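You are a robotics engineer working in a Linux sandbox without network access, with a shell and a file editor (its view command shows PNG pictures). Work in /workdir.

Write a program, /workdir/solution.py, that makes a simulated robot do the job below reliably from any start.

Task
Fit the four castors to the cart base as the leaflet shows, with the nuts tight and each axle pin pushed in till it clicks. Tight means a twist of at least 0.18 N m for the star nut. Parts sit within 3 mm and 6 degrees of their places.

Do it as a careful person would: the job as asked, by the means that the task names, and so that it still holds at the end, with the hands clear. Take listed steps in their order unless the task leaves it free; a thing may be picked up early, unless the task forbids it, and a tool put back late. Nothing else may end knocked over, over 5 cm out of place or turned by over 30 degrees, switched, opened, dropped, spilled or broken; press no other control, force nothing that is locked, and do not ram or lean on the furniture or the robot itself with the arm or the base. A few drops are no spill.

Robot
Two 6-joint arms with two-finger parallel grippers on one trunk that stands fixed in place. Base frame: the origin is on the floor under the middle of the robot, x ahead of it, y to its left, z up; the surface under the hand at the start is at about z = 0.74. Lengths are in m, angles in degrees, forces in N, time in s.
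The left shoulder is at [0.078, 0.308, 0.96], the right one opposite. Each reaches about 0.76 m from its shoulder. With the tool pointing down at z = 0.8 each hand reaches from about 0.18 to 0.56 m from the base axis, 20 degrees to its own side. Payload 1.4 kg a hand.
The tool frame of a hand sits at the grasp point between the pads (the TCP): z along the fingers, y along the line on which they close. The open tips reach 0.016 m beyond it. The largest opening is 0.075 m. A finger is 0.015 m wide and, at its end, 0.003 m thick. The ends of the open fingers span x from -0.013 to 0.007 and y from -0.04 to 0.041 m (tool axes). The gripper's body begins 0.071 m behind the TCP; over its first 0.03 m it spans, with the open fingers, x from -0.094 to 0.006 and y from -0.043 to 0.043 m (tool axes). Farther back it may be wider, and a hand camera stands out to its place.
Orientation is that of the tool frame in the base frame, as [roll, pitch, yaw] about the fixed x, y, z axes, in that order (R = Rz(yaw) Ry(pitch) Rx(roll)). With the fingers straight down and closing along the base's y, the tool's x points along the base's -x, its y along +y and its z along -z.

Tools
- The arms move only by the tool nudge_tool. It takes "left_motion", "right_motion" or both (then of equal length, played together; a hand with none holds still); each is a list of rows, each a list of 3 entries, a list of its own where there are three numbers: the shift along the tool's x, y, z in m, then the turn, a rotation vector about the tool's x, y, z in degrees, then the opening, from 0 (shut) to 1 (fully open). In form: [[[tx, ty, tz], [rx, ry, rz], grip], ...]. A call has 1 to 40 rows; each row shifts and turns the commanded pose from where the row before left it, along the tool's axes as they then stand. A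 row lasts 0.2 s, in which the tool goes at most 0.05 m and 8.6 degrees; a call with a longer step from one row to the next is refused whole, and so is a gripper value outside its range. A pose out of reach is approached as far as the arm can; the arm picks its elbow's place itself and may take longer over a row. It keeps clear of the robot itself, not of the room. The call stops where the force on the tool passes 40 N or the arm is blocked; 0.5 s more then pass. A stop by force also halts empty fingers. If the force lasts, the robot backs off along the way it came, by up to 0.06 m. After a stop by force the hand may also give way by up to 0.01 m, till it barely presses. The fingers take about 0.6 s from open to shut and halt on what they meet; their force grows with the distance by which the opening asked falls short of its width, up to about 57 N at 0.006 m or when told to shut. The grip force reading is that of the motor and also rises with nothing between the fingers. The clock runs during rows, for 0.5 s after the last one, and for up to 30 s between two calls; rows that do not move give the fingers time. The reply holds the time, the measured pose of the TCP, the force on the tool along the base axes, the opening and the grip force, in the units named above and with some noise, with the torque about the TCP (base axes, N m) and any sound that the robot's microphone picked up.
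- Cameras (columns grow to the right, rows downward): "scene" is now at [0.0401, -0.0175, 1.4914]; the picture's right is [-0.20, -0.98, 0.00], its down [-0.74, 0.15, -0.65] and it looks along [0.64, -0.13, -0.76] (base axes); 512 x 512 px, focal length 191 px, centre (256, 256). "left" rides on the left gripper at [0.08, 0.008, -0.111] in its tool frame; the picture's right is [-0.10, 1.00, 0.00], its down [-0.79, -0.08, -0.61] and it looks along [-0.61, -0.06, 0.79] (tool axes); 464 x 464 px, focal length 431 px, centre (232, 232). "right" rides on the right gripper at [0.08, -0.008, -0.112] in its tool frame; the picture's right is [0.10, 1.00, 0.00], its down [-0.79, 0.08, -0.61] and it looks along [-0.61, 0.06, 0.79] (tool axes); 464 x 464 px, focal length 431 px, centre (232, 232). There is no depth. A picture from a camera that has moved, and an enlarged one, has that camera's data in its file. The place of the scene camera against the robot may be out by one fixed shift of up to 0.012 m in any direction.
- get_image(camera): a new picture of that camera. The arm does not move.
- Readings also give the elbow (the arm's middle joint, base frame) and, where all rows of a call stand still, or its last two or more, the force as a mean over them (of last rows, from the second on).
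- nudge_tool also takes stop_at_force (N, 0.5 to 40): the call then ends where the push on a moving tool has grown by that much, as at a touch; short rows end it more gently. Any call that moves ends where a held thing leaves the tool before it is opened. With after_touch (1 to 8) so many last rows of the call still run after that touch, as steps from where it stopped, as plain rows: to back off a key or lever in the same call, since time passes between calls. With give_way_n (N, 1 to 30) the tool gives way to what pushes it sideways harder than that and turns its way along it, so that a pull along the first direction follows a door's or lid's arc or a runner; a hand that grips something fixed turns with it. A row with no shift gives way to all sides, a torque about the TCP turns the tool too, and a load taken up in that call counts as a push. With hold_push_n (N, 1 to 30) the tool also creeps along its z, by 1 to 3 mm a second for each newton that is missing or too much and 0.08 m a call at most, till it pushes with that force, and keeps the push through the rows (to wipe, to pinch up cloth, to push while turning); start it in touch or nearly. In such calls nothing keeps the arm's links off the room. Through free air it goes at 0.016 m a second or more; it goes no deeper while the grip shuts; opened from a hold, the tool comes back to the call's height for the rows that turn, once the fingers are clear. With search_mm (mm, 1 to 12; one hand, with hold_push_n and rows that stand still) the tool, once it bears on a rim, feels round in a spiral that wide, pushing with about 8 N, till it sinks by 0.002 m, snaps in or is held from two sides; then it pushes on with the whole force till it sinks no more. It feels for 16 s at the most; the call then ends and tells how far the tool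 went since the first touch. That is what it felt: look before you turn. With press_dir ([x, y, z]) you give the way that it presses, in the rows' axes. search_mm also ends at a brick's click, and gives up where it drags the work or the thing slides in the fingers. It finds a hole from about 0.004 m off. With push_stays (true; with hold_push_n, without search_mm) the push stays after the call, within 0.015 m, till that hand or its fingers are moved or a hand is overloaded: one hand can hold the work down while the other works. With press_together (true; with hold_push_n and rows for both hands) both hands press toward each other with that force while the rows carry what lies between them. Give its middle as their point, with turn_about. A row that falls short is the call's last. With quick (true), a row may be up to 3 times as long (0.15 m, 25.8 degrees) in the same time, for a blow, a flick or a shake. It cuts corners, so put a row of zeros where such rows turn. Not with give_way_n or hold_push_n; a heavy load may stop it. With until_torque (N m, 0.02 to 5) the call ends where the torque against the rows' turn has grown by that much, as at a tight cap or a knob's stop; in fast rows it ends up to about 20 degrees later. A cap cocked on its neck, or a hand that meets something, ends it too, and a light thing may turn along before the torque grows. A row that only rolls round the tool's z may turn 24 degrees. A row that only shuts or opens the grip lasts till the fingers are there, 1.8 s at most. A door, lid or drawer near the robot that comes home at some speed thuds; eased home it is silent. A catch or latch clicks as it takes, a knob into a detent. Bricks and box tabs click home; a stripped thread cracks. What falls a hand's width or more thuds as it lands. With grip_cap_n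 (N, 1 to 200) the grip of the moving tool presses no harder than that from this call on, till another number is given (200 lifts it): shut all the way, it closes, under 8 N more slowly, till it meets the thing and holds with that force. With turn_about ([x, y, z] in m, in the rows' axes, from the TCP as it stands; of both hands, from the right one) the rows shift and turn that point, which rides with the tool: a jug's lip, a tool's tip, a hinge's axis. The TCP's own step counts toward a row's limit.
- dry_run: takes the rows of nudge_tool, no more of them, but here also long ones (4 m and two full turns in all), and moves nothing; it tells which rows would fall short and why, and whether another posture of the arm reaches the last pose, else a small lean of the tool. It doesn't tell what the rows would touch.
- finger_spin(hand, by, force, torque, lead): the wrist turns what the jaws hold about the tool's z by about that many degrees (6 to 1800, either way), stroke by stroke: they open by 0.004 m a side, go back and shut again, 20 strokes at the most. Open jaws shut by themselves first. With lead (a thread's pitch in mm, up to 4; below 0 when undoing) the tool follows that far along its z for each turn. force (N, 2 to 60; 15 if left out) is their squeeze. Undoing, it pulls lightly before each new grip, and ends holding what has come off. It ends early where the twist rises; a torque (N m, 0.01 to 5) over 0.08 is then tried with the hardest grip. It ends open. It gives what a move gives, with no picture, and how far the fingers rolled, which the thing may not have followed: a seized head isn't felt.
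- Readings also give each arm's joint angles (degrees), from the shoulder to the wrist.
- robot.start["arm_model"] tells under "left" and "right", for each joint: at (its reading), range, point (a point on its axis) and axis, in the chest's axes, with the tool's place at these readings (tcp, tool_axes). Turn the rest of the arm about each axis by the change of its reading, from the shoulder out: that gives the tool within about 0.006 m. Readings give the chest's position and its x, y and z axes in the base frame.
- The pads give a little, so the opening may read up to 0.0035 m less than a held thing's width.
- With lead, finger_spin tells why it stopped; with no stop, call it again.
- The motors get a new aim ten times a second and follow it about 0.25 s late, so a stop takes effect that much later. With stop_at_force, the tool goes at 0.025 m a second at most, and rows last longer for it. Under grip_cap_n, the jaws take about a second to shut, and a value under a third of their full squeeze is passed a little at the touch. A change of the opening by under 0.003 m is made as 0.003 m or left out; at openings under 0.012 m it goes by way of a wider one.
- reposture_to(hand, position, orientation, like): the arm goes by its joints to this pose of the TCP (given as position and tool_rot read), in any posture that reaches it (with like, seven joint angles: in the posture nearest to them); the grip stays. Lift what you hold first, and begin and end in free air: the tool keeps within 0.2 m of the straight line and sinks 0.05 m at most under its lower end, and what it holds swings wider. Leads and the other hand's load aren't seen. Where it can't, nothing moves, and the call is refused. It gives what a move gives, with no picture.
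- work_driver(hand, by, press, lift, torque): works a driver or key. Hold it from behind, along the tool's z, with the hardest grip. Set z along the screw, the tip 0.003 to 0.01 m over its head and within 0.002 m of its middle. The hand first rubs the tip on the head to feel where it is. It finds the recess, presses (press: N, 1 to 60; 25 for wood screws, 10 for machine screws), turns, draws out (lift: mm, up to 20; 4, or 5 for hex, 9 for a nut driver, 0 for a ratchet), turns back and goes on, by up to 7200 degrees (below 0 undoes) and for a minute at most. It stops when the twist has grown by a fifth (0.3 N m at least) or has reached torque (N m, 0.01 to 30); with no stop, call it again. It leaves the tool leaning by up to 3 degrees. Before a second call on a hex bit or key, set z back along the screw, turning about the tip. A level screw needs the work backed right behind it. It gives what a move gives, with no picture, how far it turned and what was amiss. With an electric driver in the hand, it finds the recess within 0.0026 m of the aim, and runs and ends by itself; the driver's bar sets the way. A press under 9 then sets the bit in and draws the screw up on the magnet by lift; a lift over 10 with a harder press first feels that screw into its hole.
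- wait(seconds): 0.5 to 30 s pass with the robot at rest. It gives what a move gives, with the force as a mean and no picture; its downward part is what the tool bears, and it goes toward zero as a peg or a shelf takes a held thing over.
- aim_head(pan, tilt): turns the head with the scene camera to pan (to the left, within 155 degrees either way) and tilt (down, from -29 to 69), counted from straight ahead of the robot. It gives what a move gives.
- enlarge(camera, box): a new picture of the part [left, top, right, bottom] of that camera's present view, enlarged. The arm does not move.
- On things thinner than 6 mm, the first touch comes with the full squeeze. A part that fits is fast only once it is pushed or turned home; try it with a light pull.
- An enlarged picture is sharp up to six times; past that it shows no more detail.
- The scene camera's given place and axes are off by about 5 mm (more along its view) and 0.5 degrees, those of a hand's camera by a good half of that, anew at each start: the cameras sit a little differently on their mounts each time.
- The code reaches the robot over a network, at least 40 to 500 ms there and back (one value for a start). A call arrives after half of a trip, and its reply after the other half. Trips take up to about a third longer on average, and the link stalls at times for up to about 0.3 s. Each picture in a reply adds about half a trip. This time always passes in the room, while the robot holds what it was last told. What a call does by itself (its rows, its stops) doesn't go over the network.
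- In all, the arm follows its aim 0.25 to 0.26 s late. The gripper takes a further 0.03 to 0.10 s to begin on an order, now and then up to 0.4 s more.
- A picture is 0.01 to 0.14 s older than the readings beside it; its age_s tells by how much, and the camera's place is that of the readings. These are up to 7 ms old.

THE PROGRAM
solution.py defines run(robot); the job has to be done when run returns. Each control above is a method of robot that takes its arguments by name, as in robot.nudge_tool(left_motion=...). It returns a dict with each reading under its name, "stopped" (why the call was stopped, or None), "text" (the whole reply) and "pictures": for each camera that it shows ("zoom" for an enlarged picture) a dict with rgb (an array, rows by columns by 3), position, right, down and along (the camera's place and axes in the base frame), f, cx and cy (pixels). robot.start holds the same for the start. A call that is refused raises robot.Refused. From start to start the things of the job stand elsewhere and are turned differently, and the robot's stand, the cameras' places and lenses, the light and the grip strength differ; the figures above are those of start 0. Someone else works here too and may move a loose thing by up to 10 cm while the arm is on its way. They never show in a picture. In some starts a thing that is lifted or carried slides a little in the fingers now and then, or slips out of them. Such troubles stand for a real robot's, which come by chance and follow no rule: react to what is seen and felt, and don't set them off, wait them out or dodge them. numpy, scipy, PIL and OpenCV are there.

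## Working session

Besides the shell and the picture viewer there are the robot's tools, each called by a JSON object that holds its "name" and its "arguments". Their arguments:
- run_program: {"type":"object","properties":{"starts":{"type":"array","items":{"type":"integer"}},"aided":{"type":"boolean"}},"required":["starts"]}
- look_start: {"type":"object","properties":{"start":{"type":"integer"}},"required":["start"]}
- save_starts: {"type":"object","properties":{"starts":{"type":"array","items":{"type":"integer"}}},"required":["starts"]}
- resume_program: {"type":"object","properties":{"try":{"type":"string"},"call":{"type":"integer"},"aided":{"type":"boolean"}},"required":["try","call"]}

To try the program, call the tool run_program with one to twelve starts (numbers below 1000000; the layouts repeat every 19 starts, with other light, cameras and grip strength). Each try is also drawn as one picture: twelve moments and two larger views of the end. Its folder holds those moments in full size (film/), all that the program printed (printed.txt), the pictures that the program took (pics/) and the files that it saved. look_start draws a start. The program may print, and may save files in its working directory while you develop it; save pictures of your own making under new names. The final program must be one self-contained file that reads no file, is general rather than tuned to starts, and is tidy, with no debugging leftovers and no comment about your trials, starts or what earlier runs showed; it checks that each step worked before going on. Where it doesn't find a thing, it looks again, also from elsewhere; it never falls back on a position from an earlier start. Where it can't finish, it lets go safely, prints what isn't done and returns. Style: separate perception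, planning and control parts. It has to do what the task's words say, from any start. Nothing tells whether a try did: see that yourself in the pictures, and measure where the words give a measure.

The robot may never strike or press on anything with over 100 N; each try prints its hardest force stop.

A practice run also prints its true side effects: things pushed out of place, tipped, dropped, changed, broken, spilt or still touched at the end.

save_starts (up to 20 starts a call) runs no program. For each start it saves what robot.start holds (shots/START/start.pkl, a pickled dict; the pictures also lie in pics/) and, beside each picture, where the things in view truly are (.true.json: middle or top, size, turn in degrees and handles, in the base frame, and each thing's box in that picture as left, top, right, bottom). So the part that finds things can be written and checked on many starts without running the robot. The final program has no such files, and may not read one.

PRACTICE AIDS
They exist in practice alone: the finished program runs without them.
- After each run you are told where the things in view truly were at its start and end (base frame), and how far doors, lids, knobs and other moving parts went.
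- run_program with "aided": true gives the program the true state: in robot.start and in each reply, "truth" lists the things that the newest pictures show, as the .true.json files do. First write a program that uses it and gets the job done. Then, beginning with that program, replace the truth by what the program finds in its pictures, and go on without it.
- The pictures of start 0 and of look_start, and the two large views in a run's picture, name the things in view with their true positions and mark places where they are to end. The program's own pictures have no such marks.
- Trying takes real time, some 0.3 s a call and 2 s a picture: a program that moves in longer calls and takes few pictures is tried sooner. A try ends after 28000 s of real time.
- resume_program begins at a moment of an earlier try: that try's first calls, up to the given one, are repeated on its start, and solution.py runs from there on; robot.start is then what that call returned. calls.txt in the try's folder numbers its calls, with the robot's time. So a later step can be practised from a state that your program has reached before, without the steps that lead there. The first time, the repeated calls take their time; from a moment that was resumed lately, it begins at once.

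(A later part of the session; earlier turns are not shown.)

```bash
cd /workdir; cat src/p3_vision.py
```

```text
# ---------------------------------------------------------------- perception: what is believed

class Belief:
    """One Gaussian over the small corrections of every frame and joint."""

    def __init__(self):
        self.x, self.P = np.zeros(0), np.zeros((0, 0))

    def claim(self, count):
        self.x, self.P = np.pad(self.x, (0, count)), np.pad(self.P, (0, count))
        return np.arange(len(self.x) - count, len(self.x))

    def reset(self, index, sigma):
        self.x[index] = self.P[index] = self.P[:, index] = 0
        self.loosen(index, sigma)

    def loosen(self, index, sigma):
        self.P[index, index] += np.square(sigma)


def spread(shift_mm, turn_deg):
    return np.r_[np.ones(3) * shift_mm * MM, np.ones(3) * turn_deg * DEG]


class Frame:
    """A pose that rides on a parent, known up to a correction in the belief; with a shape, a thing."""
    SWELL = dict(pin=.03, nut=.012, wheel=.003, fork=.002)   # how much larger or smaller light may make a thing look

    def __init__(self, belief, kind=None, shape=None):
        self.belief, self.index, self.swell = belief, belief.claim(6), belief.claim(1)
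        self.kind, self.shape = kind, shape or SHAPES.get(kind)
        self.parent, self.anchor, self.cache = None, np.eye(4), (None, None)
        self.lost, self.sighted, self.score = True, False, 0.

    def put(self, T, parent, sigma):
        self.parent, self.anchor = parent, inv(parent.T) @ T if parent else T
        self.lost = self.sighted = False
        self.belief.reset(self.index, sigma)
        self.belief.reset(self.swell, self.SWELL.get(self.kind, 0))
        return self

    def loosen(self, sigma):
        self.belief.loosen(self.index, sigma)

    @property
    def local(self):
        change = self.belief.x[self.index]
        key = change.tobytes() + self.anchor.tobytes()
        if self.cache[0] != key:
            self.cache = key, moved(self.anchor, change)
        return self.cache[1]

    @property
    def T(self):
        return self.parent.T @ self.local if self.parent else self.local

    @property
    def middle(self):
        return apply(self.T, self.shape.centre)

    def twists(self):
        """How the frame moves, as speed at the origin and spin, with each number of the belief."""
        S = self.parent.twists() if self.parent else np.zeros((6, len(self.belief.x)))
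        R = self.parent.T[:3, :3] if self.parent else np.eye(3)
        S[:, self.index] = np.block([[R, np.cross(self.T[:3, 3], R.T).T], [0 * R, R]])
        return S


class Tool:
    """Where a gripper truly is: the read joint angles plus fixed offsets and a part that wanders with posture."""
    OFFSET = np.array([1.5, 2, 2, 3, 3, 3]) * DEG
    WANDER = np.array([.2, .3, .3, .5, .4, .4]) * DEG

    def __init__(self, belief, chain, T):
        self.belief, self.chain, self.q = belief, chain, chain.inverse(T)
        self.fixed, self.wandering = belief.claim(6), belief.claim(6)
        belief.reset(self.fixed, self.OFFSET)
        belief.reset(self.wandering, self.WANDER)
        self.seen_at, self.cache = self.q, (None, None)

    @property
    def offset(self):
        return self.belief.x[self.fixed] + self.belief.x[self.wandering]

    @property
    def T(self):
        q = self.q + self.offset
        if self.cache[0] != q.tobytes():
            self.cache = q.tobytes(), self.chain.forward(q)
        return self.cache[1]

    @property
    def strange(self):
        """Whether the fixed offsets are still all but unknown."""
        return np.sqrt(self.belief.P[self.fixed, self.fixed] / self.OFFSET ** 2).mean() > .6

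    def twists(self):
        J = self.chain.jacobian(self.q + self.offset)
        J[:3] += np.cross(self.T[:3, 3], J[3:].T).T
        S = np.zeros((6, len(self.belief.x)))
        S[:, self.fixed] = S[:, self.wandering] = J
        return S

    def drift(self):
        """Forgets the wandering part by as much as the posture has changed since the last picture."""
        kept = np.exp(-np.linalg.norm(self.q - self.seen_at) / 1.5 - .02)
        self.belief.x[self.wandering] *= kept
        self.belief.P[self.wandering] *= kept
        self.belief.P[:, self.wandering] *= kept
        self.belief.loosen(self.wandering, self.WANDER * np.sqrt(1 - kept ** 2))
        self.seen_at = self.q


# ---------------------------------------------------------------- perception: pictures

def camera_pose(picture):
    axes = np.array([picture["right"], picture["down"], picture["along"]]).T
    return pose(Rotation.from_matrix(axes).as_matrix(), picture["position"])


class View:
    """A picture with its camera: projects edges and finds them again in the pixels."""
    OPPONENT = np.array([[1 / 3, 1 / 3, 1 / 3], [2.5, -2.5, 0], [-.75, -.75, 1.5]], np.float32).T
    TONES = np.array([[0, 0, 0], [-1, .6, .67], [0, .5, 0], [0, -.4, 1.3]], np.float32)
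    BORDER = 96
    HAND_ROWS = 365   # a hand camera sees only the gripper below this row

    def __init__(self, picture, camera, near=False):
        self.camera, self.f, self.near = camera, picture["f"], near
        self.centre = np.array([picture["cx"], picture["cy"]])
        self.rgb = cv2.GaussianBlur(picture["rgb"].astype(np.float32), (0, 0), .7)
        self.limit = np.array([self.rgb.shape[1], self.HAND_ROWS if near else self.rgb.shape[0]])
        self.slopes, self.maps = None, {}

    def pixels(self, P, T=None):
        Y = apply(inv(self.camera.T if T is None else T), P)
        return self.f * Y[..., :2] / np.maximum(Y[..., 2:], .01) + self.centre

    def inside(self, uv, margin=3):
        return ((uv > margin) & (uv < self.limit - margin)).all(-1)

    def on_plane(self, uv, z):
        T = self.camera.T
        ray = T[:3, :3] @ np.r_[(uv - self.centre) / self.f, 1]
        return T[:3, 3] + ray * (z - T[2, 3]) / ray[2]

    def edges(self, shape, T, blockers=(), clip=True, swell=0.):
        """Visible edge points of a shape: place, pixel, inward normal in the picture, tone, weight."""
        C = self.camera.T
        rows = shape.outline(apply(inv(T), C[:3, 3]))
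        rows[rows[:, 9] == GLOSSY, 9] = ANY if self.near else DARK
        P = apply(T, rows[:, :3])
        uv = self.pixels(P + swell * (P - apply(T, shape.centre)), C)
        seen = self.inside(uv) if clip else np.ones(len(P), bool)
        for other, into, margin in blockers:
            eye, Q = apply(into, C[:3, 3]), apply(into, P)
            rays = (Q - eye) / np.linalg.norm(Q - eye, axis=1)[:, None]
            for solid in other.solids:
                near = seen & (np.linalg.norm(np.cross(rays, solid.centre - eye), axis=1) < solid.radius + margin)
                if near.any():
                    seen[near] = ~solid.hides(eye, Q[near], margin)
        rows, P, uv = rows[seen], P[seen], uv[seen]
        along, inward = (self.pixels(P + 1e-4 * rows[:, k:k + 3] @ T[:3, :3].T, C) - self.pixels(P, C) for k in (3, 6))
        normal = along[:, ::-1] * (-1, 1) / (np.linalg.norm(along, axis=1)[:, None] + 1e-12)
        normal *= np.where((normal * inward).sum(1) < 0, -1, 1)[:, None]
        return np.c_[P, uv, normal, rows[:, 9:]]

    def contrast(self, step, tone):
        """Strength of a step in log colour, for the tone that is expected on its inner side."""
        step = step @ self.OPPONENT
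        return np.where(tone == ANY, np.linalg.norm(step, axis=-1), (step * self.TONES[tone]).sum(-1))

    def match(self, edges, reach):
        """For each edge point, the distance along its normal to the likeliest edge, and how clear that is."""
        uv, normal = edges[:, None, 3:5], edges[:, None, 5:7]
        s = np.arange(-reach - 1, reach + 1.1, .5)
        profile = 0
        for aside in (-1.5, 0, 1.5):
            at = (uv + s[:, None] * normal + aside * normal[..., ::-1] * (1, -1) - .5).astype(np.float32)
            profile = profile + cv2.remap(self.rgb, at[..., 0], at[..., 1], cv2.INTER_LINEAR,
                                          borderMode=cv2.BORDER_REPLICATE) / 3
        step = profile[:, 2:] - profile[:, :-2]
        slope = np.linalg.norm(step, axis=2)
        strength = self.contrast(step / (profile[:, 1:-1] + 12), edges[:, 7:8].astype(int))[:, 1:-1].clip(0)
        peak = (slope[:, 1:-1] >= slope[:, :-2]) & (slope[:, 1:-1] > slope[:, 2:])
        merit = peak * strength / (strength + .06) * np.exp(-.5 * (s[2:-2] / reach) ** 2)
        i, k = np.arange(len(edges)), merit.argmax(1)
        a, b, c = slope[i, k], slope[i, k + 1], slope[i, k + 2]
        found = merit[i, k] > 0
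        clear = ((strength[i, k] - .012) / (strength[i, k] + .04)).clip(0)
        return found * (s[k + 2] + .25 * (a - c) / np.minimum(a - 2 * b + c, -1e-9)), found * clear

    def darkness(self, solid, T, others):
        """The share of a solid's outline that is filled with black which none of the other things accounts for."""
        uv = self.pixels(apply(T, solid.corners))
        rings = [uv.mean(0) + s * (uv - uv.mean(0)) for s in (.3, .55, .8, 1.6, 2, 2.4)]
        inner, outer = (np.clip(np.concatenate(r), 0, self.limit - 1).astype(int) for r in (rings[:3], rings[3:]))
        black, around = (self.contrast(np.log(self.rgb[at[:, 1], at[:, 0]] + 12), DARK) for at in (inner, outer))
        taken = np.zeros(self.rgb.shape[:2], np.uint8)
        for other in others:
            for piece in other.shape.solids:
                cv2.fillConvexPoly(taken, cv2.convexHull(self.pixels(apply(other.T, piece.corners)).astype(np.int32)), 1)
        return np.mean((black > np.percentile(around, 55) + .12) & (taken[inner[:, 1], inner[:, 0]] == 0))

    def response(self, tone, sector):
        """Half-size map of how well an edge of this tone and direction fits at each pixel."""
        key = tone, sector % (8 if tone == ANY else 16)
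        if key not in self.maps:
            if self.slopes is None:
                half = np.log(cv2.resize(self.rgb, None, fx=.5, fy=.5, interpolation=cv2.INTER_AREA) + 12)
                self.slopes = cv2.Sobel(half, -1, 1, 0) / 8, cv2.Sobel(half, -1, 0, 1) / 8
            (dx, dy), c, s = self.slopes, np.float32(np.cos(sector * np.pi / 8)), np.float32(np.sin(sector * np.pi / 8))
            fit = (self.contrast(dx * c + dy * s, tone) - np.abs(self.contrast(dy * c - dx * s, tone))).clip(0)
            fit = cv2.GaussianBlur(cv2.dilate(fit / (fit + .05), np.ones((3, 3))), (0, 0), 1)
            fit[self.limit[1] // 2:] = .25
            self.maps[key] = np.pad(fit, self.BORDER, constant_values=.25)
        return self.maps[key]

    def slide(self, edges, span, count=80, peaks=1):
        """The best shifts in pixels, within the span, of a set of edge points, each with its score."""
        span = min(int(span / 2) + 1, self.BORDER * 2 // 3)
        cells = (edges[:, 3:5] / 2).astype(int) + self.BORDER - span
        usable = ((cells >= 0) & (cells < self.limit // 2 + 2 * (self.BORDER - span))).all(1)
        if usable.sum() < max(8, len(edges) / 2):
            return [(0., np.zeros(2))]
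        weight = np.cumsum(edges[:, 8] * usable)
        picked = np.searchsorted(weight, (np.arange(count) + .5) / count * weight[-1])
        sectors = np.round(heading(edges[picked, 5:7]) * 8 / np.pi)
        total = np.zeros((2 * span + 1, 2 * span + 1), np.float32)
        for u, v, tone, sector in np.c_[cells[picked], edges[picked, 7], sectors].astype(int).tolist():
            total += self.response(tone, sector)[v:v + 2 * span + 1, u:u + 2 * span + 1]
        best = []
        for _ in range(peaks):
            _, top, _, at = cv2.minMaxLoc(total)
            best.append((top / count, 2. * (np.array(at) - span)))
            cv2.circle(total, at, 12, 0, -1)
        return best


class Fit:
    """Corrects the belief until the edges of the given things lie on those of one picture."""
    NOISE = 1.2

    def __init__(self, view, things, blockers):
        self.view, self.things, self.blockers = view, things, blockers
        self.belief = view.camera.belief
        self.prior = self.belief.x.copy()
        self.scores, self.counts, self.information = {}, {}, None

    def edges(self, things=None):
        """The visible edge points of each thing."""
        view, eye = self.view, self.view.camera.T[:3, 3]
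        poses = {b: b.T for b in self.blockers + self.things}
        rays = {b: apply(T, b.shape.centre) - eye for b, T in poses.items()}
        cones = {b: (r / np.linalg.norm(r), np.arcsin(min(1, b.shape.radius / np.linalg.norm(r)))) for b, r in rays.items()}

        def overlap(a, b):
            return np.arccos(np.clip(a[0] @ b[0], -1, 1)) < a[1] + b[1]

        field = view.camera.T[:3, :3] @ np.r_[(view.limit / 2 - view.centre) / view.f, 1]
        field = field / np.linalg.norm(field), np.arctan(np.linalg.norm(view.limit) / 2 / view.f)
        found = {}
        for thing in things or self.things:
            if overlap(cones[thing], field):
                others = [(b.shape, inv(poses[b]), (.8 if b.kind == "finger" else -.3) * MM) for b in self.blockers
                          if b is not thing and overlap(cones[b], cones[thing])]
                edges = view.edges(thing.shape, poses[thing], others, swell=self.belief.x[thing.swell])
                if len(edges) > 3:
                    found[thing] = edges
        return found

    def share(self, thing):
        """How much of a thing's outline is in the picture and not hidden."""
        return len(self.edges([thing]).get(thing, ())) / max(1, len(self.view.edges(thing.shape, thing.T, clip=False)))

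    def jacobian(self, found):
        """Change of each edge point's pixel along its normal with each number of the belief."""
        C, camera = self.view.camera.T, self.view.camera.twists()
        blocks = []
        for thing, edges in found.items():
            Y, n = apply(inv(C), edges[:, :3]), edges[:, 5:7]
            g = (self.view.f / Y[:, 2:] * np.c_[n, -(n * Y[:, :2]).sum(1) / Y[:, 2]]) @ C[:3, :3].T
            blocks.append(np.c_[g, np.cross(edges[:, :3], g)] @ (thing.twists() - camera))
            blocks[-1][:, thing.swell[0]] = (g * (edges[:, :3] - thing.middle)).sum(1)
        return np.concatenate(blocks)

    def solve(self, J, distance, weight, scale):
        used = np.flatnonzero(np.abs(J).max(0) > 1e-6)
        J, P = J[:, used], self.belief.P
        target = distance + J @ (self.belief.x - self.prior)[used]
        error = distance
        for _ in range(3):
            w = weight / (1 + (error / scale) ** 2) ** 2 / self.NOISE ** 2
            H = J.T @ (J * w[:, None])
            A = np.eye(len(used)) + H @ P[np.ix_(used, used)]
            change = P[:, used] @ np.linalg.solve(A, J.T @ (w * target))
            error = target - J @ change[used]
        self.belief.x[:] = self.prior + change
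        self.information = used, A, H
        return error

    def doubt(self, found):
        """Typical uncertainty, in pixels, of where these edges lie."""
        J = self.jacobian(found)
        return np.sqrt(((J @ self.belief.P) * J).sum(1).mean())

    def jumps(self, found, span, peaks=1):
        """Slides and rolls the given edges over the picture as one; gives the beliefs with which they fit best."""
        edges = np.concatenate(list(found.values()))
        offset = edges[:, 3:5] - edges[:, 3:5].mean(0)
        grid = np.arange(-2, 3) if span > 24 else np.arange(-1, 2)
        trials, moves, beliefs = [], [], []
        for roll, zoom in product(grid * 1.5 * DEG, grid * .02):
            move = zoom * offset + roll * offset[:, ::-1] * (-1, 1)
            trial = edges.copy()
            trial[:, 3:5] += move
            trials += [(score, move + slid) for score, slid in self.view.slide(trial, span, 150, min(peaks, 2))]
        for _, move in sorted(trials, key=lambda t: -t[0]):
            if len(moves) < peaks and all(np.abs(move - other).mean() > 5 for other in moves):
                moves.append(move)
                self.solve(self.jacobian(found), (move * edges[:, 5:7]).sum(1), edges[:, 8], 1e3)
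                beliefs.append(self.belief.x.copy())
                self.undo()
        return beliefs

    def lock(self, span=12):
        """Finds the edges as far off as the belief allows; the greater the doubt, the more starts are tried."""
        found = self.edges()
        doubt = self.doubt(found) if found else 0
        if doubt < 2:
            return self.refine()
        starts, ends = self.jumps(found, span + 3 * doubt, 1 if doubt < 8 else 4), []
        for start in starts if len(starts) > 1 else []:
            self.belief.x[:] = start
            self.refine((16, 12, 9, 7, 5, 3))
            ends.append((sum(score * self.counts[t] for t, score in self.scores.items()), self.belief.x.copy()))
        self.belief.x[:] = max(ends, key=lambda e: e[0])[1] if ends else starts[0]
        self.refine()

    def refine(self, reaches=(7, 5, 4, 3, 2, 2)):
        self.scores, self.counts = {}, {}
        for reach in reaches:
            found = self.edges()
            if not found:
                return
            edges = np.concatenate(list(found.values()))
            distance, clear = self.view.match(edges, reach)
            error = self.solve(self.jacobian(found), distance, clear * edges[:, 8], .35 * reach + .2)
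        hits = clear * np.exp(-.5 * (error / .8) ** 2)
        ends = np.cumsum([len(e) for e in found.values()])[:-1]
        self.counts = {t: e[:, 8].sum() for t, e in found.items()}
        self.scores = {t: np.average(h, weights=found[t][:, 8]) for t, h in zip(found, np.split(hits, ends))}

    def keep(self):
        if self.information:
            (used, A, H), P = self.information, self.belief.P
            P -= P[:, used] @ np.linalg.solve(A, H) @ P[used]
            P[:] = (P + P.T) / 2

    def undo(self):
        self.belief.x[:] = self.prior
        self.information = None
```

```bash
cd /workdir; cat dev/off.py dev/rep.py dev/main.py dev/lg.sh dev/fv.sh; ls runs | tail -40; ls runs/024_start119; du -sh runs; df -h /workdir | tail -1
```

```text
"""offline helpers: import * after building the source parts"""
import sys,pickle,json,glob,time
from PIL import Image
import os
for f in sorted(glob.glob('/workdir/%s/p*.py'%os.environ.get('SRC','src'))): exec(compile(open(f).read(),f,'exec'))
np.set_printoptions(precision=2,suppress=True,linewidth=200)
def calls(d,pics=True):
    out=[]
    for name in sorted(glob.glob((d if d.startswith('/') else '/workdir/runs/'+d)+'/calls*.pkl')):
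        f=open(name,'rb')
        while True:
            try: c=pickle.load(f)
            except Exception: break
            if pics: dec(c)
            out.append(c)
    return out
def dec(c):
    for v in (c[2].get('pictures') or {}).values():
        if isinstance(v['rgb'],bytes): v['rgb']=cv2.imdecode(np.frombuffer(v['rgb'],np.uint8),1)
    return c
def pic(c): return list(dec(c)[2]['pictures'].values())[0]
def readT(r,h): return pose(Rotation.from_euler('xyz',r[h+'_tool_rot'],degrees=True).as_matrix(),r[h+'_position'])
def tile(ims,cols,out='/workdir/pics/m.png',size=None):
    if size: ims=[cv2.resize(i,(size,int(size*i.shape[0]/i.shape[1])),interpolation=cv2.INTER_AREA) for i in ims]
    h=max(i.shape[0] for i in ims);w=max(i.shape[1] for i in ims)
    W=np.zeros((h*((len(ims)+cols-1)//cols),w*min(cols,len(ims)),3),np.uint8)
    for k,i in enumerate(ims):
        if i.ndim==2: i=np.dstack([i]*3)
        W[k//cols*h:k//cols*h+i.shape[0],k%cols*w:k%cols*w+i.shape[1]]=i
    Image.fromarray(W).save(out)
def crop(im,box,sc,gain=1,grid=10):
    l,t,r,b=box
    im=cv2.resize(im[t:b,l:r],None,fx=sc,fy=sc,interpolation=cv2.INTER_CUBIC)
    im=np.clip(im*float(gain),0,255).astype(np.uint8)
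    for x in range((l//grid+1)*grid,r,grid):
        cv2.line(im,(int((x-l)*sc),0),(int((x-l)*sc),6),(255,255,0),1)
        if x%(2*grid)==0: cv2.putText(im,str(x),(int((x-l)*sc)-10,18),0,.35,(255,255,0))
    for y in range((t//grid+1)*grid,b,grid):
        cv2.line(im,(0,int((y-t)*sc)),(6,int((y-t)*sc)),(255,255,0),1)
        if y%(2*grid)==0: cv2.putText(im,str(y),(8,int((y-t)*sc)+4),0,.35,(255,255,0))
    return im
def draw(view,found,sc=1,gain=1.):
    im=cv2.resize(np.clip(view.rgb*gain,0,255).astype(np.uint8),None,fx=sc,fy=sc,interpolation=cv2.INTER_CUBIC)
    for e in (found.values() if isinstance(found,dict) else found):
        for u,v,w in np.c_[e[:,3:5]*sc,e[:,8]]:
            if 0<=u<im.shape[1] and 0<=v<im.shape[0]: im[max(0,int(v)-1):int(v)+1,int(u)]=(255,0,255) if w==1 else (0,255,255)
    return im
exec(open("/workdir/dev/dbg.py").read())
NAMES={'cart base':'base','bumper pad':'pad','castor fork':'fork','castor wheel':'wheel','axle pin':'pin','star nut':'nut'}
def versus(W,truth,kinds=None):
    out=[]
    for t in truth:
        k=NAMES.get(t['name'])
        c=[p for p in W.known() if p.kind==k]
        if not c or kinds and k not in kinds: continue
        p=min(c,key=lambda p:np.linalg.norm(p.middle-t['centre']));out.append((k,(p.middle-t['centre'])*1e3,np.arccos(np.clip(p.T[2,2],-1,1))/DEG,t['tilt']))
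    return out
class Fake:
    def __init__(s,C): s.C=C;s.start=dec(C[0])[2];s.queue=[]
    def get_image(s,camera): return dec(s.queue.pop(0))[2]
    def enlarge(s,camera,box):
        if box[2]-box[0]>150:
            p=dict(pic(s.C[4]));l,t,r,b=box;k=512/(r-l)
            p.update(rgb=cv2.resize(p['rgb'][t:b,l:r],(512,512),interpolation=cv2.INTER_CUBIC),f=p['f']*k,cx=(p['cx']-l)*k,cy=(p['cy']-t)*k)
            return {'pictures':{'zoom':p}}
        s.n=getattr(s,'n',-1)+1;return dec(s.C[5+s.n%4])[2]
def state(run,n):
    src=open('/workdir/dev/main.py').read().split('def run(')[0];exec(src,globals())
    return upgrade(restore('/workdir/runs/%s/state_%04d.pkl'%(run,n),None))
def topview(W,box,sc=2,out=None):
    t=Terrain(W);(i,j),(k,m)=t.cells(np.array([box[:2],box[2:]]));h=np.clip((t.heights[i:k,j:m]-.735)/.05,0,1)[::-1,::-1]
    return cv2.resize(cv2.applyColorMap((h*255).astype(np.uint8),cv2.COLORMAP_VIRIDIS)[...,::-1],None,fx=sc,fy=sc,interpolation=cv2.INTER_NEAREST)
_CALLS={}
def pre(run,n):
    """job, arm, sought just before call n (a look), with the robot set to give that picture"""
    if 'UP_' not in globals(): exec(open('/workdir/dev/main.py').read().split('def run(')[0],globals())
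    job,tag=UP_(open('/workdir/runs/%s/re/pre_%04d.pkl'%(run,n),'rb')).load()
    if run not in _CALLS: _CALLS.clear();_CALLS[run]=calls(run,False)
    C=_CALLS[run];it=iter(C[n:])
    def give(**k):
        c=next(it);r=dict(c[2]);r['pictures']={a:dict(b) for a,b in r['pictures'].items()};return dec((0,0,r))[2]
    job.world.robot=type('R',(),dict(get_image=staticmethod(give),enlarge=staticmethod(give)))
    return (upgrade(job),*(tag or (None,None)))
def quiet(): LOG[:]=[open('/dev/null','w'),type('N',(),dict(n=0))];globals()['SHOW']=lambda *a:None
def looks(run): return sorted(int(f[-8:-4]) for f in glob.glob('/workdir/runs/%s/re/pre_*'%run))
def upgrade(job):
    W=job.world
    if not hasattr(W,'leaflet'):
        W.leaflet=0.;job.effort=Counter();job.setback=Trouble('x')
        for a in job.arms.values(): a.astray=False
        for s in W.sites: s.checked=False;s.under=next((u for u in W.sites if u.corner==s.corner and u.kind==dict(fork='pad',nut='fork').get(s.kind)),None)
    if hasattr(W,'preview'): return job
    fr=[W.board,W.base,W.head]+W.parts+W.holders+list(W.cameras.values())+[f for v in W.fingers.values() for f in v]
    for f in fr:
        if f is None: continue
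        f.swell=W.belief.claim(1);f.cache=(None,None);f.sighted=False;W.belief.reset(f.swell,Frame.SWELL.get(f.kind,0))
    W.preview=View(dict(f=431.,cx=232.,cy=232.,rgb=np.zeros((464,464,3),np.uint8)),Frame(W.belief),near=True)
    job.planner.failures=Counter();W.mirages=getattr(W,'mirages',[])
    for a in job.arms.values():
        if a.grip is not None: a.grip.gaps=(a.grip.width-4.5e-3,1);a.grip.key=0
    return job
def surv(d):
    if 'UP_' not in globals(): exec(open('/workdir/dev/main.py').read().split('def run(')[0],globals())
    return upgrade(UP_(open('/workdir/surv/%s.pkl'%d,'rb')).load())
"""import after off.py: Player(run,n) feeds recorded replies from call n+1 on"""
class Done(BaseException): pass
class Player:
    Refused=Exception
    def __init__(s,run,n,last=10**9):
        if run not in _CALLS: _CALLS.clear();_CALLS[run]=calls(run,False)
        s.C=_CALLS[run];s.n=n;s.last=last;s.start=dec(s.C[0])[2]
    def next(s,name):
        s.n+=1
        if s.n>=len(s.C) or s.n>s.last or s.C[s.n][0]!=name: raise Done()
        r=dict(s.C[s.n][2]);TRUTH['t']=r.get('truth') or TRUTH.get('t')
        if r.get('pictures'): r['pictures']={a:dict(b) for a,b in r['pictures'].items()};dec((0,0,r))
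        return r
    def __getattr__(s,name): return lambda **k: s.next(name)
def ckpts(run): return sorted(int(f[-8:-4]) for f in glob.glob('/workdir/runs/%s/state_*'%run))
def marks(run,what): return [int(l.split(']')[0][1:]) for l in open('/workdir/runs/%s/log.txt'%run) if what in l]
def resume(run,n,last=10**9):
    job=state(run,n);R=Player(run,n,last);job.world.robot=R
    for a in job.arms.values(): a.robot=R
    return job,R
def terr(t):
    c=[np.array(x['centre'])-t.middle for x in TRUTH['t'] if x['name']==TNAMES[t.kind]]
    return min(c,key=np.linalg.norm)/MM if c else np.full(3,np.nan)
import traceback
def CHECKPOINT(job):
    r=job.world.robot;job.world.robot=None
    for a in job.arms.values(): a.robot=None
    try: open('state_%04d.pkl'%r.n,'wb').write(dumps(job))
    except Exception as e: DEBUG('nocheck',e)
    job.world.robot=r
    for a in job.arms.values(): a.robot=r
import io,types
class PK(pickle.Pickler):
    def persistent_id(s,o):
        if isinstance(o,type) and globals().get(o.__name__) is o and o.__module__==Job.__module__: return ('c',o.__name__)
        if isinstance(o,Shape):
            for k,v in SHAPES.items():
                if v is o: return ('s',k)
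            return ('f',int(np.sign(o.centre[1])))
class UP_(pickle.Unpickler):
    def persistent_load(s,p): return globals()[p[1]] if p[0]=='c' else SHAPES[p[1]] if p[0]=='s' else finger_shape(p[1])
def dumps(o):
    if o.world.wide is not None: o.world.wide.maps={};o.world.wide.rgb=None;o.world.wide.slopes=None
    o.world.preview.rgb=None
    f=io.BytesIO();PK(f).dump(o);return f.getvalue()
def restore(path,robot):
    job=UP_(open(path,'rb')).load();job.world.robot=robot
    for a in job.arms.values(): a.robot=robot
    return job
def SUMMARY(job):
    return ' '.join(k+':'+''.join('+' if s.done else '-' for s in job.world.sites if s.kind==k) for k in STEPS)
_adv=Job.advance;_last=[None]
def _advance(job,site):
    if site is not _last[0]:
        _last[0]=site;DEBUG('=====',site.kind,site.corner,site.T[:2,3]);CHECKPOINT(job)
        if site.kind not in KINDS: raise SystemError('kinds done')
    return _adv(job,site)
def run(robot):
    robot=Rec(robot);LOG[:]=[open('log.txt','w'),robot];Job.advance=_advance
    try:
        if STATE:
            robot.n=int(STATE[-8:-4]);job=restore(STATE,robot)
        else:
            job=Job(robot);job.prepare()
        try: job.assemble()
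        except Trouble as t: DEBUG('FAILED',t);print('FAILED',t)
        CHECKPOINT(job);job.stand_down()
    except Exception:
        DEBUG(traceback.format_exc());print(traceback.format_exc()[-200:])
    print(SUMMARY(job),'effort',sum(job.effort.values()),robot.n,'calls %.0f s'%(time.time()-robot.t0))
#!/bin/bash
# lg.sh RUN FROM TO [all] : log lines, without glide/feed unless all
awk -v a=$2 -v b=$3 '{n=substr($1,2)+0} n>=a && n<=b' /workdir/runs/$1/log.txt | if [ -z "$4" ]; then grep -vE "glide|feed|stops so far"; else grep -v "stops so far"; fi | python3 -c "
import sys,re
for l in sys.stdin:
    l=l.rstrip()
    if ' look ' in l or ' survey ' in l:
        w=l.split();k=[x for x in w[2:] if '*' in x or x.startswith('base') or not ':' in x];o=[float(x.split(':')[1]) for x in w[2:] if ':' in x and x not in k]
        l=' '.join(w[:2]+k)+(' (%d others %.2f..%.2f)'%(len(o),min(o),max(o)) if o else '')
    l=re.sub(r' +',' ',l).replace('[ ','[').replace(' ]',']');l=re.sub(r'(\.\d\d)\d+',r'\1',l)
    print(l[:${W:-150}])
"
#!/bin/bash
# fv.sh COLS SIZE RUN:N N ...
cd /workdir; python3 - "$@" <<'P'
import sys,cv2,glob,numpy as np
cols,size=int(sys.argv[1]),int(sys.argv[2]);ims=[]
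for a in sys.argv[3:]:
    if ':' in a: run,a=a.split(':')
    f=min(glob.glob('runs/%s/fits/*.jpg'%run),key=lambda f:abs(int(f[-8:-4])-int(a)))
    im=cv2.imread(f);im=cv2.resize(im,(size,size*im.shape[0]//im.shape[1]),interpolation=cv2.INTER_AREA)
    cv2.putText(im,run[-3:]+' '+f[-8:-4],(3,14),0,.45,(0,255,255));ims.append(im)
ims+=[ims[0]*0]*(-len(ims)%cols if len(ims)>cols else 0)
cv2.imwrite('pics/m.png',np.vstack([np.hstack(ims[i:i+cols]) for i in range(0,len(ims),cols)]))
P
020_start19
020_start22
020_start24
020_start6
021_start100
021_start101
021_start102
021_start103
021_start104
021_start105
021_start106
021_start107
021_start108
021_start109
022_start100
023_start110
023_start111
023_start112
023_start113
023_start114
023_start115
023_start116
023_start117
023_start118
023_start119
023_start120
023_start121
024_start110
024_start111
024_start112
024_start113
024_start114
024_start115
024_start116
024_start117
024_start118
024_start119
024_start120
024_start121
025_start120
calls.pkl
calls.txt
calls01.pkl
film
film.png
fits
log.txt
pics
printed.txt
solution.py
state_0047.pkl
state_0088.pkl
state_0140.pkl
state_0256.pkl
3.5G	runs
/dev/vda        252G  5.1G   77G   7% /
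```

```bash
cd /workdir; W=140 dev/lg.sh 024_start119 135 258 | head -120; cat dev/dbg.py; cat dev/exp9.py | head -70
```

```text
[137] look fork*:0.63 base:0.63 (1 others 0.82..0.82)
[137] entered fork left 1.4 [0.25 0.65 1.4] 0.4 true-belief [0.7 0.7 0.6]
[140] look base:0.66 (2 others 0.69..0.85)
[140] placed fork 0.68 [0.21 0.66 0.38] 0.2
[140] ===== nut (-1, 1) [0.35 0.05]
[140] pick nut [0.44 -0.45 0.76] (-1, 1) start 0.0 total 0.0 right grip 2 0 0
[144] adopt nut 1 1 [0.38 0.45 0.28 0.16 0.11 0. 0.]
[144] look nut*:0.00 (5 others 0.45..0.67)
[144] TROUBLE the nut is no longer where it was
[149] adopt nut 1 0 [0.69 0.47 0.21 0.17 0.16 0.13 0.05]
[149] survey base:0.65 lost [] (21 others 0.52..0.85)
[149] pick nut [0.44 -0.45 0.76] (-1, 1) start 0.0 total 0.0 right grip 2 0 0
[151] adopt nut 1 1 [0.37 0.19 0.3 0.14 0.14 0. 0.]
[151] look nut*:0.00 (5 others 0.40..0.65)
[151] TROUBLE the nut is no longer where it was
[156] adopt nut 1 1 [0.28 0.23 0.18 0.15 0.14 0.12 0.07]
[156] adopt nut 1 0 [0.71 0.23 0.18 0.15 0.14 0.12 0.07]
[156] survey base:0.67 lost [] (21 others 0.53..0.85)
[156] pick nut [0.44 -0.45 0.76] (-1, 1) start 0.0 total 0.0 right grip 2 0 0
[158] adopt nut 1 1 [0.37 0.3 0.19 0.2 0.13 0.13 0.]
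[158] look nut*:0.00 (5 others 0.47..0.67)
[158] TROUBLE the nut is no longer where it was
[163] adopt nut 1 0 [0.71 0.22 0.2 0.19 0.16 0.13 0.06]
[163] survey base:0.68 lost [] (21 others 0.53..0.86)
[163] pick nut [0.44 -0.45 0.76] (-1, 1) start 0.0 total 0.0 right grip 2 0 0
[165] adopt nut 1 1 [0.38 0.55 0.32 0.12 0.11 0.11 0.]
[165] look nut*:0.00 (5 others 0.46..0.67)
[165] TROUBLE the nut is no longer where it was
[170] adopt nut 1 1 [0.47 0.24 0.2 0.18 0.14 0.14 0.05]
[170] adopt nut 1 0 [0.7 0.47 0.2 0.18 0.14 0.14 0.05]
[170] survey base:0.68 lost [] (21 others 0.52..0.86)
[170] pick nut [0.44 -0.45 0.76] (-1, 1) start 0.0 total 0.0 right grip 2 0 0
[172] adopt nut 1 1 [0.38 0.38 0.3 0.23 0.15 0.12 0.]
[172] look nut*:0.00 (5 others 0.48..0.65)
[172] TROUBLE the nut is no longer where it was
[177] adopt nut 1 0 [0.71 0.24 0.18 0.18 0.13 0.11 0.03]
[177] survey base:0.69 lost [] (21 others 0.53..0.86)
[177] pick nut [0.44 -0.45 0.76] (-1, 1) start 0.0 total 0.0 right grip 2 0 0
[179] adopt nut 1 1 [0.39 0.17 0.31 0.16 0.11 0. 0.]
[179] look nut*:0.00 (5 others 0.47..0.60)
[179] TROUBLE the nut is no longer where it was
[184] adopt nut 1 1 [0.24 0.2 0.19 0.19 0.14 0.09 0.04]
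[184] adopt nut 1 0 [0.7 0.24 0.2 0.19 0.19 0.14 0.04]
[184] survey base:0.69 lost [] (21 others 0.53..0.86)
[184] pick nut [0.44 -0.45 0.76] (-1, 1) start 0.0 total 0.0 right grip 2 0 0
[186] adopt nut 1 1 [0.38 0.3 0.13 0.13 0.11 0. 0.]
[186] look nut*:0.00 (5 others 0.46..0.73)
[186] TROUBLE the nut is no longer where it was
[191] adopt nut 1 0 [0.7 0.47 0.19 0.19 0.14 0.14 0.04]
[191] survey base:0.69 lost [] (21 others 0.52..0.86)
[191] pick nut [0.44 -0.45 0.76] (-1, 1) start 0.0 total 0.0 right grip 2 0 0
[193] adopt nut 1 1 [0.38 0.32 0.16 0.14 0.11 0.11 0.]
[193] look nut*:0.00 (5 others 0.47..0.65)
[193] TROUBLE the nut is no longer where it was
[198] adopt nut 1 1 [0.47 0.22 0.22 0.17 0.13 0.11 0.04]
[198] adopt nut 1 0 [0.7 0.47 0.22 0.17 0.13 0.11 0.04]
[198] survey base:0.69 lost [] (21 others 0.52..0.86)
[198] pick nut [0.44 -0.45 0.76] (-1, 1) start 0.0 total 0.0 right grip 2 0 0
[200] adopt nut 1 1 [0.38 0.31 0.38 0.14 0.14 0.12 0.]
[200] look nut*:0.00 (4 others 0.47..0.60)
[200] TROUBLE the nut is no longer where it was
[205] adopt nut 1 0 [0.7 0.47 0.24 0.2 0.19 0.12 0.03]
[205] survey base:0.69 lost [] (21 others 0.53..0.86)
[205] pick nut [0.44 -0.45 0.76] (-1, 1) start 0.0 total 0.0 right grip 2 0 0
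[207] adopt nut 1 1 [0.38 0.33 0.16 0.13 0.12 0.12 0.]
[207] look nut*:0.00 (5 others 0.47..0.57)
[207] TROUBLE the nut is no longer where it was
[212] adopt nut 1 1 [0.29 0.19 0.19 0.18 0.15 0.13 0.05]
[212] adopt nut 1 0 [0.71 0.19 0.19 0.18 0.15 0.13 0.05]
[212] survey base:0.69 lost [] (21 others 0.53..0.86)
[212] pick nut [0.44 -0.45 0.76] (-1, 1) start 0.0 total 0.0 right grip 2 0 0
[214] adopt nut 1 1 [0.39 0.3 0.13 0.12 0.11 0.11 0.]
[214] look nut*:0.00 (5 others 0.48..0.67)
[214] TROUBLE the nut is no longer where it was
[219] adopt nut 1 0 [0.71 0.47 0.19 0.17 0.16 0.12 0.01]
[219] survey base:0.69 lost [] (21 others 0.52..0.86)
[219] pick nut [0.44 -0.45 0.76] (-1, 1) start 0.0 total 0.0 right grip 2 0 0
[221] adopt nut 1 1 [0.38 0.32 0.15 0.11 0.11 0.1 0.]
[221] look nut*:0.00 (4 others 0.49..0.59)
[221] TROUBLE the nut is no longer where it was
[226] adopt nut 1 1 [0.47 0.24 0.2 0.19 0.15 0.14 0.07]
[226] adopt nut 1 0 [0.71 0.47 0.2 0.19 0.15 0.14 0.07]
[226] survey base:0.69 lost [] (21 others 0.54..0.86)
[226] pick nut [0.44 -0.45 0.76] (-1, 1) start 0.0 total 0.0 right grip 2 0 0
[228] adopt nut 1 1 [0.38 0.32 0.18 0.15 0.14 0.01 0.]
[228] look nut*:0.00 (4 others 0.48..0.65)
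[228] TROUBLE the nut is no longer where it was
[233] adopt nut 1 0 [0.71 0.23 0.22 0.2 0.18 0.16 0.03]
[233] survey base:0.69 lost [] (21 others 0.54..0.86)
[233] pick nut [0.44 -0.45 0.76] (-1, 1) start 0.0 total 0.0 right grip 2 0 0
[235] adopt nut 1 1 [0.39 0.31 0.16 0.16 0.11 0.11 0.]
[235] look nut*:0.00 (5 others 0.48..0.63)
[235] TROUBLE the nut is no longer where it was
[240] adopt nut 1 1 [0.29 0.22 0.21 0.18 0.14 0.14 0.02]
[240] adopt nut 1 0 [0.7 0.22 0.21 0.18 0.14 0.14 0.02]
[240] survey base:0.69 lost [] (21 others 0.53..0.86)
[240] pick nut [0.44 -0.45 0.76] (-1, 1) start 0.0 total 0.0 right grip 2 0 0
[242] adopt nut 1 1 [0.38 0.38 0.3 0.12 0.12 0.11 0.]
[242] look nut*:0.00 (4 others 0.49..0.63)
[242] TROUBLE the nut is no longer where it was
[247] adopt nut 1 0 [0.7 0.47 0.2 0.2 0.18 0.14 0.04]
[247] survey base:0.69 lost [] (21 others 0.53..0.86)
[247] pick nut [0.44 -0.45 0.76] (-1, 1) start 0.0 total 0.0 right grip 2 0 0
[249] adopt nut 1 1 [0.38 0.31 0.48 0.17 0.14 0.11 0.]
[249] look nut*:0.00 (5 others 0.48..0.67)
[249] TROUBLE the nut is no longer where it was
[254] adopt nut 1 1 [0.23 0.23 0.18 0.14 0.13 0.12 0.05]
[254] adopt nut 1 0 [0.7 0.23 0.23 0.18 0.14 0.13 0.05]
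[254] survey base:0.69 lost [] (21 others 0.53..0.86)
[254] pick nut [0.44 -0.45 0.76] (-1, 1) start 0.0 total 0.0 right grip 2 0 0
[256] adopt nut 1 1 [0.37 0.29 0.19 0.14 0.13 0.12 0.]
[256] look nut*:0.00 (4 others 0.49..0.65)
[256] TROUBLE the nut is no longer where it was
[256] FAILED the nut is no longer where it was


# ---- development only
import os
LOG=[None]
def DEBUG(*a):
    if LOG[0] is None: print(*a)
    else: print('[%d]'%LOG[1].n,*a,file=LOG[0],flush=True)
def SHOW(W,view,scores,blockers,focus):
    DEBUG('look',' '.join('%s%s:%.2f'%(t.kind,'*'*(t is focus),s) for t,s in scores.items()))
    if LOG[0] is None: return
    found=Fit(view,[b for b in blockers if b.kind not in('cradle','rest') and not b.lost],blockers).edges()
    im=cv2.resize(np.clip(view.rgb*1.4,0,255).astype(np.uint8),None,fx=1.5,fy=1.5,interpolation=cv2.INTER_CUBIC)[:560]
    for t,e in found.items():
        for u,v in (e[:,3:5]*1.5).astype(int): im[max(0,v-1):v+1,max(0,u-1):u+1]=(255,0,255) if t is focus or t.parent in W.tools.values() else (0,255,255)
    os.makedirs('fits',exist_ok=True);cv2.imwrite('fits/%04d.jpg'%LOG[1].n,im[...,::-1],[1,88])

def HEARD(r):
    t=[l for l in r['text'].split('\n') if not l.startswith(('time:','left_','right_','chest','head pan','left joints','right joints','stops so far'))]
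    if t or r['stopped']: DEBUG('HEARD',r['stopped'],t)

TRUTH={}
TNAMES=dict(base='cart base',pad='bumper pad',fork='castor fork',wheel='castor wheel',pin='axle pin',nut='star nut')
def TRUE(part,site):
    "true middle of the part from the true middle of what carries its site, less the believed one (base axes, mm)"
    tr=TRUTH.get('t')
    if not tr: return ''
    def err(t):
        c=[x for x in tr if x['name']==TNAMES[t.kind]]
        if not c: return np.full(3,np.nan)
        e=[np.array(x['centre'])-t.middle for x in c];return min(e,key=np.linalg.norm)
    return 'true-belief %s'%np.round((err(part)-err(site.parent))/MM,1)
import random
def true_rel(part,site):
    tr=TRUTH.get('t') or []
    def near(t):
        c=[x for x in tr if x['name']==TNAMES[t.kind] and np.linalg.norm(np.array(x['centre'])-t.middle)<.05]
        return min(c,key=lambda x:np.linalg.norm(np.array(x['centre'])-t.middle)) if c else None
    p,f=near(part),near(site.parent);w=near(next(s.part for s in SITES_ if s.kind=='wheel'))
    if not(p and f): return np.full(10,np.nan)
    R=site.T[:3,:3].T
    return np.r_[R@(np.array(p['centre'])-f['centre'])/MM,p.get('tilt',np.nan),(R@(np.array(w['centre'])-f['centre'])/MM if w else [np.nan]*3),np.array(f['centre'])/MM]
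SITES_=[];DATA=[]
class Pusher:
    def __init__(s,arm,goal,direction,part,site,rec):
        s.arm,s.goal,s.d,s.part,s.site,s.rec=arm,goal,direction,part,site,rec
        s.lead=arm.chain.inverse(arm.aim)-.7*arm.tool.q-.3*arm.joints(backed(goal,s.left,direction));s.asked=s.left;s.snapped=False
    @property
    def left(s): return s.arm.short_of(s.goal,s.d)
    def log(s,tag):
        a=s.arm;e=difference(a.tool.T,backed(s.goal,s.left,s.d));R=s.site.T[:3,:3].T;e=np.r_[R@e[:3]/MM,R@e[3:]/DEG];t=true_rel(s.part,s.site)
        s.snapped|='snap' in a.text
        s.rec['steps'].append((tag,s.left/MM,e,t,(a.chain.inverse(a.aim)-a.tool.q)/DEG));DEBUG('   ',tag,'left %.1f'%(s.left/MM),e[1:],'true',t[:7])
    def target(s,lag,straight=4*MM):
        a=s.arm;tq=s.d@a.chain.jacobian(a.tool.q)[:3];give=tq/a.STIFFNESS/(tq**2/a.STIFFNESS).sum()
        return s.lead+a.joints(backed(s.goal,s.left-min(lag,straight),s.d))-max(0,lag-straight)*give
    def go(s,lag,tag,straight=4*MM):
        s.asked=s.left-lag;s.arm.nudge(s.target(lag,straight)-s.arm.chain.inverse(s.arm.aim));s.log(tag)
    def push(s,enough,lag,tag='push',straight=4*MM,step=4*MM):
        while s.left>enough and s.left-s.asked<lag-MM and s.asked>-lag:
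            s.go(s.left-max(min(s.asked,s.left)-step,s.left-lag),tag,straight)
    def wobble(s,lag,moves,tag,straight=4*MM):
        a=s.arm;base=s.target(lag,straight);here=backed(s.goal,s.left,s.d);S=s.site.T;s.asked=s.left-lag
        P=np.array([S@pose(exp_rot(m[3:]*DEG),m[:3]*MM)@inv(S)@here for m in np.r_[np.zeros((1,6)),moves,np.zeros((1,6))]])
        J=base+a.joints(P)-a.joints(here)
        a.play(a.paced(a.chain.inverse(a.aim),J[0],.015)[:-1]+list(a.chain.forward(J)));s.log(tag)
    def builtin(s,tag,**k):
        a=s.arm
        try: a.play([a.aim]*k.pop('rows'),press_dir=(-a.read[:3,:3].T@s.d).tolist(),**k)
        except a.robot.Refused as e: DEBUG('refused',e);return
        a.aim,a.astray=a.read,True;s.lead=0*s.lead;s.asked=s.left;s.log(tag)
PH=np.arange(1,25)*2*np.pi/12
def pat(**k):
    m=np.zeros((len(PH),6))
    for n,(amp,ph) in k.items(): m[:,dict(y=1,z=2,roll=3,pitch=4,yaw=5)[n]]=amp*np.sin(PH+ph)*np.minimum(1,np.minimum(np.arange(1,25),np.arange(24,0,-1))/3)
    return m
L=20*MM
DEEP=dict(z=lambda p:p.wobble(L,pat(z=(7,0)),'z'),pitch=lambda p:p.wobble(L,pat(pitch=(3.5,0)),'pitch'),roll=lambda p:p.wobble(L,pat(roll=(9,0)),'roll'),
  yaw=lambda p:p.wobble(L,pat(yaw=(4,0)),'yaw'),y=lambda p:p.wobble(L,pat(y=(7,0)),'y'),hard=lambda p:p.push(2*MM,44*MM,'hard',step=7*MM),
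  cone=lambda p:p.wobble(L,pat(pitch=(3.5,0),yaw=(4,1.57)),'cone'),straight=lambda p:p.wobble(L,pat(),'straight',L),
  rolls=lambda p:p.wobble(12*MM,pat(roll=(9,0)),'rolls',12*MM),hold=lambda p:p.builtin('hold',rows=12,hold_push_n=3))
_enter=Job.enter
def enter(self,arm,part,site,drop):
    if part.kind!='pin': return _enter(self,arm,part,site,drop)
    CHECKPOINT(self);direction=way_in(site);start=GATES['pin']+2*MM+RUN_UP+10*MM;aim=-.5*MM;planned=part.local
    def goal(): return backed(drop.tool_pose(part,release_pose(site)),aim,UP)
    def inspect(sought=None):
        self.check_hold(arm,part);self.look(arm,sought);return site.misfit(part.T)[0]/MM
    self.travel(arm,backed(backed(goal(),start,direction),15*MM,UP))
    while True:
        last=time.time()-arm.robot.t0>BUDGET
        mode=random.choice(['plain','servo','servo','feel','search'] if len(DATA)>8 and not last else ['plain','servo','feel'])
        rec=dict(mode=mode,steps=[],corner=site.corner,hand=arm.hand,tilt=arm.grip.tilt,n=arm.robot.n,q=arm.tool.q/DEG);DATA.append(rec)
        if arm.astray: arm.resume()
        self.watch(arm,self.world.base)
        if not alike('pin',part.local,planned): return False
        arm.slide(backed(goal(),start,direction),.015)
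        self.close_in(arm,goal,direction,GATES['pin']+(5 if mode=='servo' else 3)*MM)
        rec['gate']=[inspect()];rec['gate_true']=[true_rel(part,site)];DEBUG('TRIAL',mode,'gate',rec['gate'][-1],rec['gate_true'][-1][:4])
        for _ in range(3*(mode=='servo')):
            if np.hypot(rec['gate'][-1][1],rec['gate'][-1][2]-aim/MM)<.8: break
            left=arm.short_of(goal(),direction)
```

```bash
cd /workdir; dev/fv.sh 2 520 024_start119:144 151; ls runs/024_start119/pics | head -5; ls runs/024_start119/fits | wc -l
```

```text
000_left.json
000_left.png
000_right.json
000_right.png
000_scene.json
41
```

View /workdir/pics/m.png

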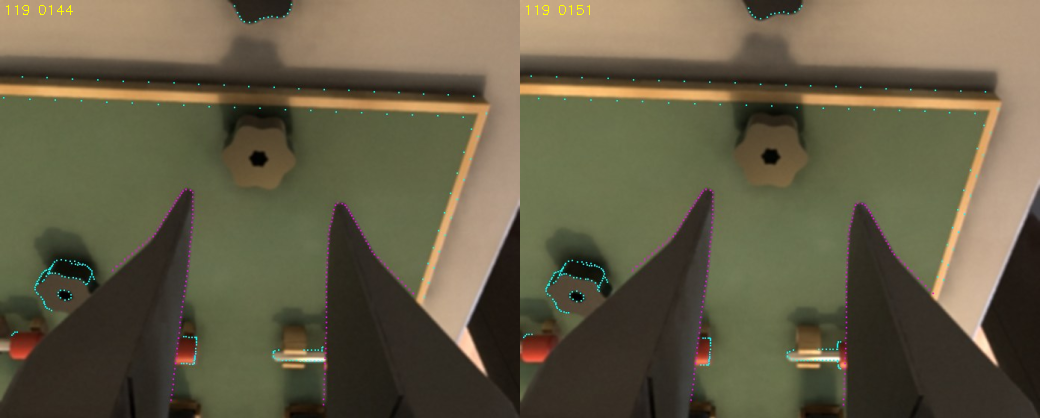

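```bash
cd /workdir; for s in 110 115 117 118 119 120 121; do echo == $s; ls runs/023_start$s/pics | wc -l; ls runs/023_start$s/pics | tail -3; grep -E "TROUBLE|FAILED" runs/023_start$s/log.txt | cut -d' ' -f2- | sort | uniq -c | sort -rn | head -5; done; cat runs/023_start110/printed.txt | tail; cat runs/023_start110/calls.txt | tail -3
```

```text
== 110
0
     13 TROUBLE the pin is no longer where it was
      1 TROUBLE the pin does not sit in its place
      1 TROUBLE the hand was stopped on its way
      1 FAILED the pin is no longer where it was
== 115
0
     15 TROUBLE the pin is no longer where it was
      2 TROUBLE the pin does not sit in its place
      2 TROUBLE the fingers did not get hold of the fork
      1 TROUBLE things look different from near by
      1 TROUBLE the fingers did not get hold of the pin
== 117
0
      8 TROUBLE the pin is no longer where it was
      8 TROUBLE the nut is no longer where it was
      5 TROUBLE no pin can be got at
      2 TROUBLE the pin does not sit in its place
      1 TROUBLE the hand was stopped as it rose
== 118
0
     15 TROUBLE the pin is no longer where it was
      2 TROUBLE the pin does not sit in its place
      1 TROUBLE the pad had to be checked
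      1 TROUBLE the fingers did not get hold of the pad
      1 TROUBLE no pin can be got at
== 119
0
     11 TROUBLE the pin is no longer where it was
      6 TROUBLE the nut is no longer where it was
      4 TROUBLE the pin does not sit in its place
      2 TROUBLE a pin is nowhere to be seen
      1 TROUBLE no pin can be got at
== 120
0
     12 TROUBLE the pin is no longer where it was
      5 TROUBLE the fingers did not get hold of the pin
      2 TROUBLE the pin does not sit in its place
      2 TROUBLE a pin is nowhere to be seen
      1 TROUBLE the fingers did not get hold of the fork
== 121
0
     12 TROUBLE the pin is no longer where it was
      6 TROUBLE the pin does not sit in its place
      3 TROUBLE the fingers did not get hold of the pin
      3 TROUBLE no pin can be got at
      2 TROUBLE a pin is nowhere to be seen
FAILED the pin is no longer where it was
pad:++++ fork:++++ nut:++++ wheel:++++ pin:++-+ effort 122 1851 calls 5010 s
1849 2624.2 s nudge_tool
1850 2625.0 s nudge_tool
1851 2628.0 s nudge_toolls: cannot access 'runs/023_start110/pics': No such file or directory
ls: cannot access 'runs/023_start110/pics': No such file or directory
ls: cannot access 'runs/023_start115/pics': No such file or directory
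ls: cannot access 'runs/023_start115/pics': No such file or directory
ls: cannot access 'runs/023_start117/pics': No such file or directory
ls: cannot access 'runs/023_start117/pics': No such file or directory
ls: cannot access 'runs/023_start118/pics': No such file or directory
ls: cannot access 'runs/023_start118/pics': No such file or directory
ls: cannot access 'runs/023_start119/pics': No such file or directory
ls: cannot access 'runs/023_start119/pics': No such file or directory
ls: cannot access 'runs/023_start120/pics': No such file or directory
ls: cannot access 'runs/023_start120/pics': No such file or directory
ls: cannot access 'runs/023_start121/pics': No such file or directory
ls: cannot access 'runs/023_start121/pics': No such file or directory
```

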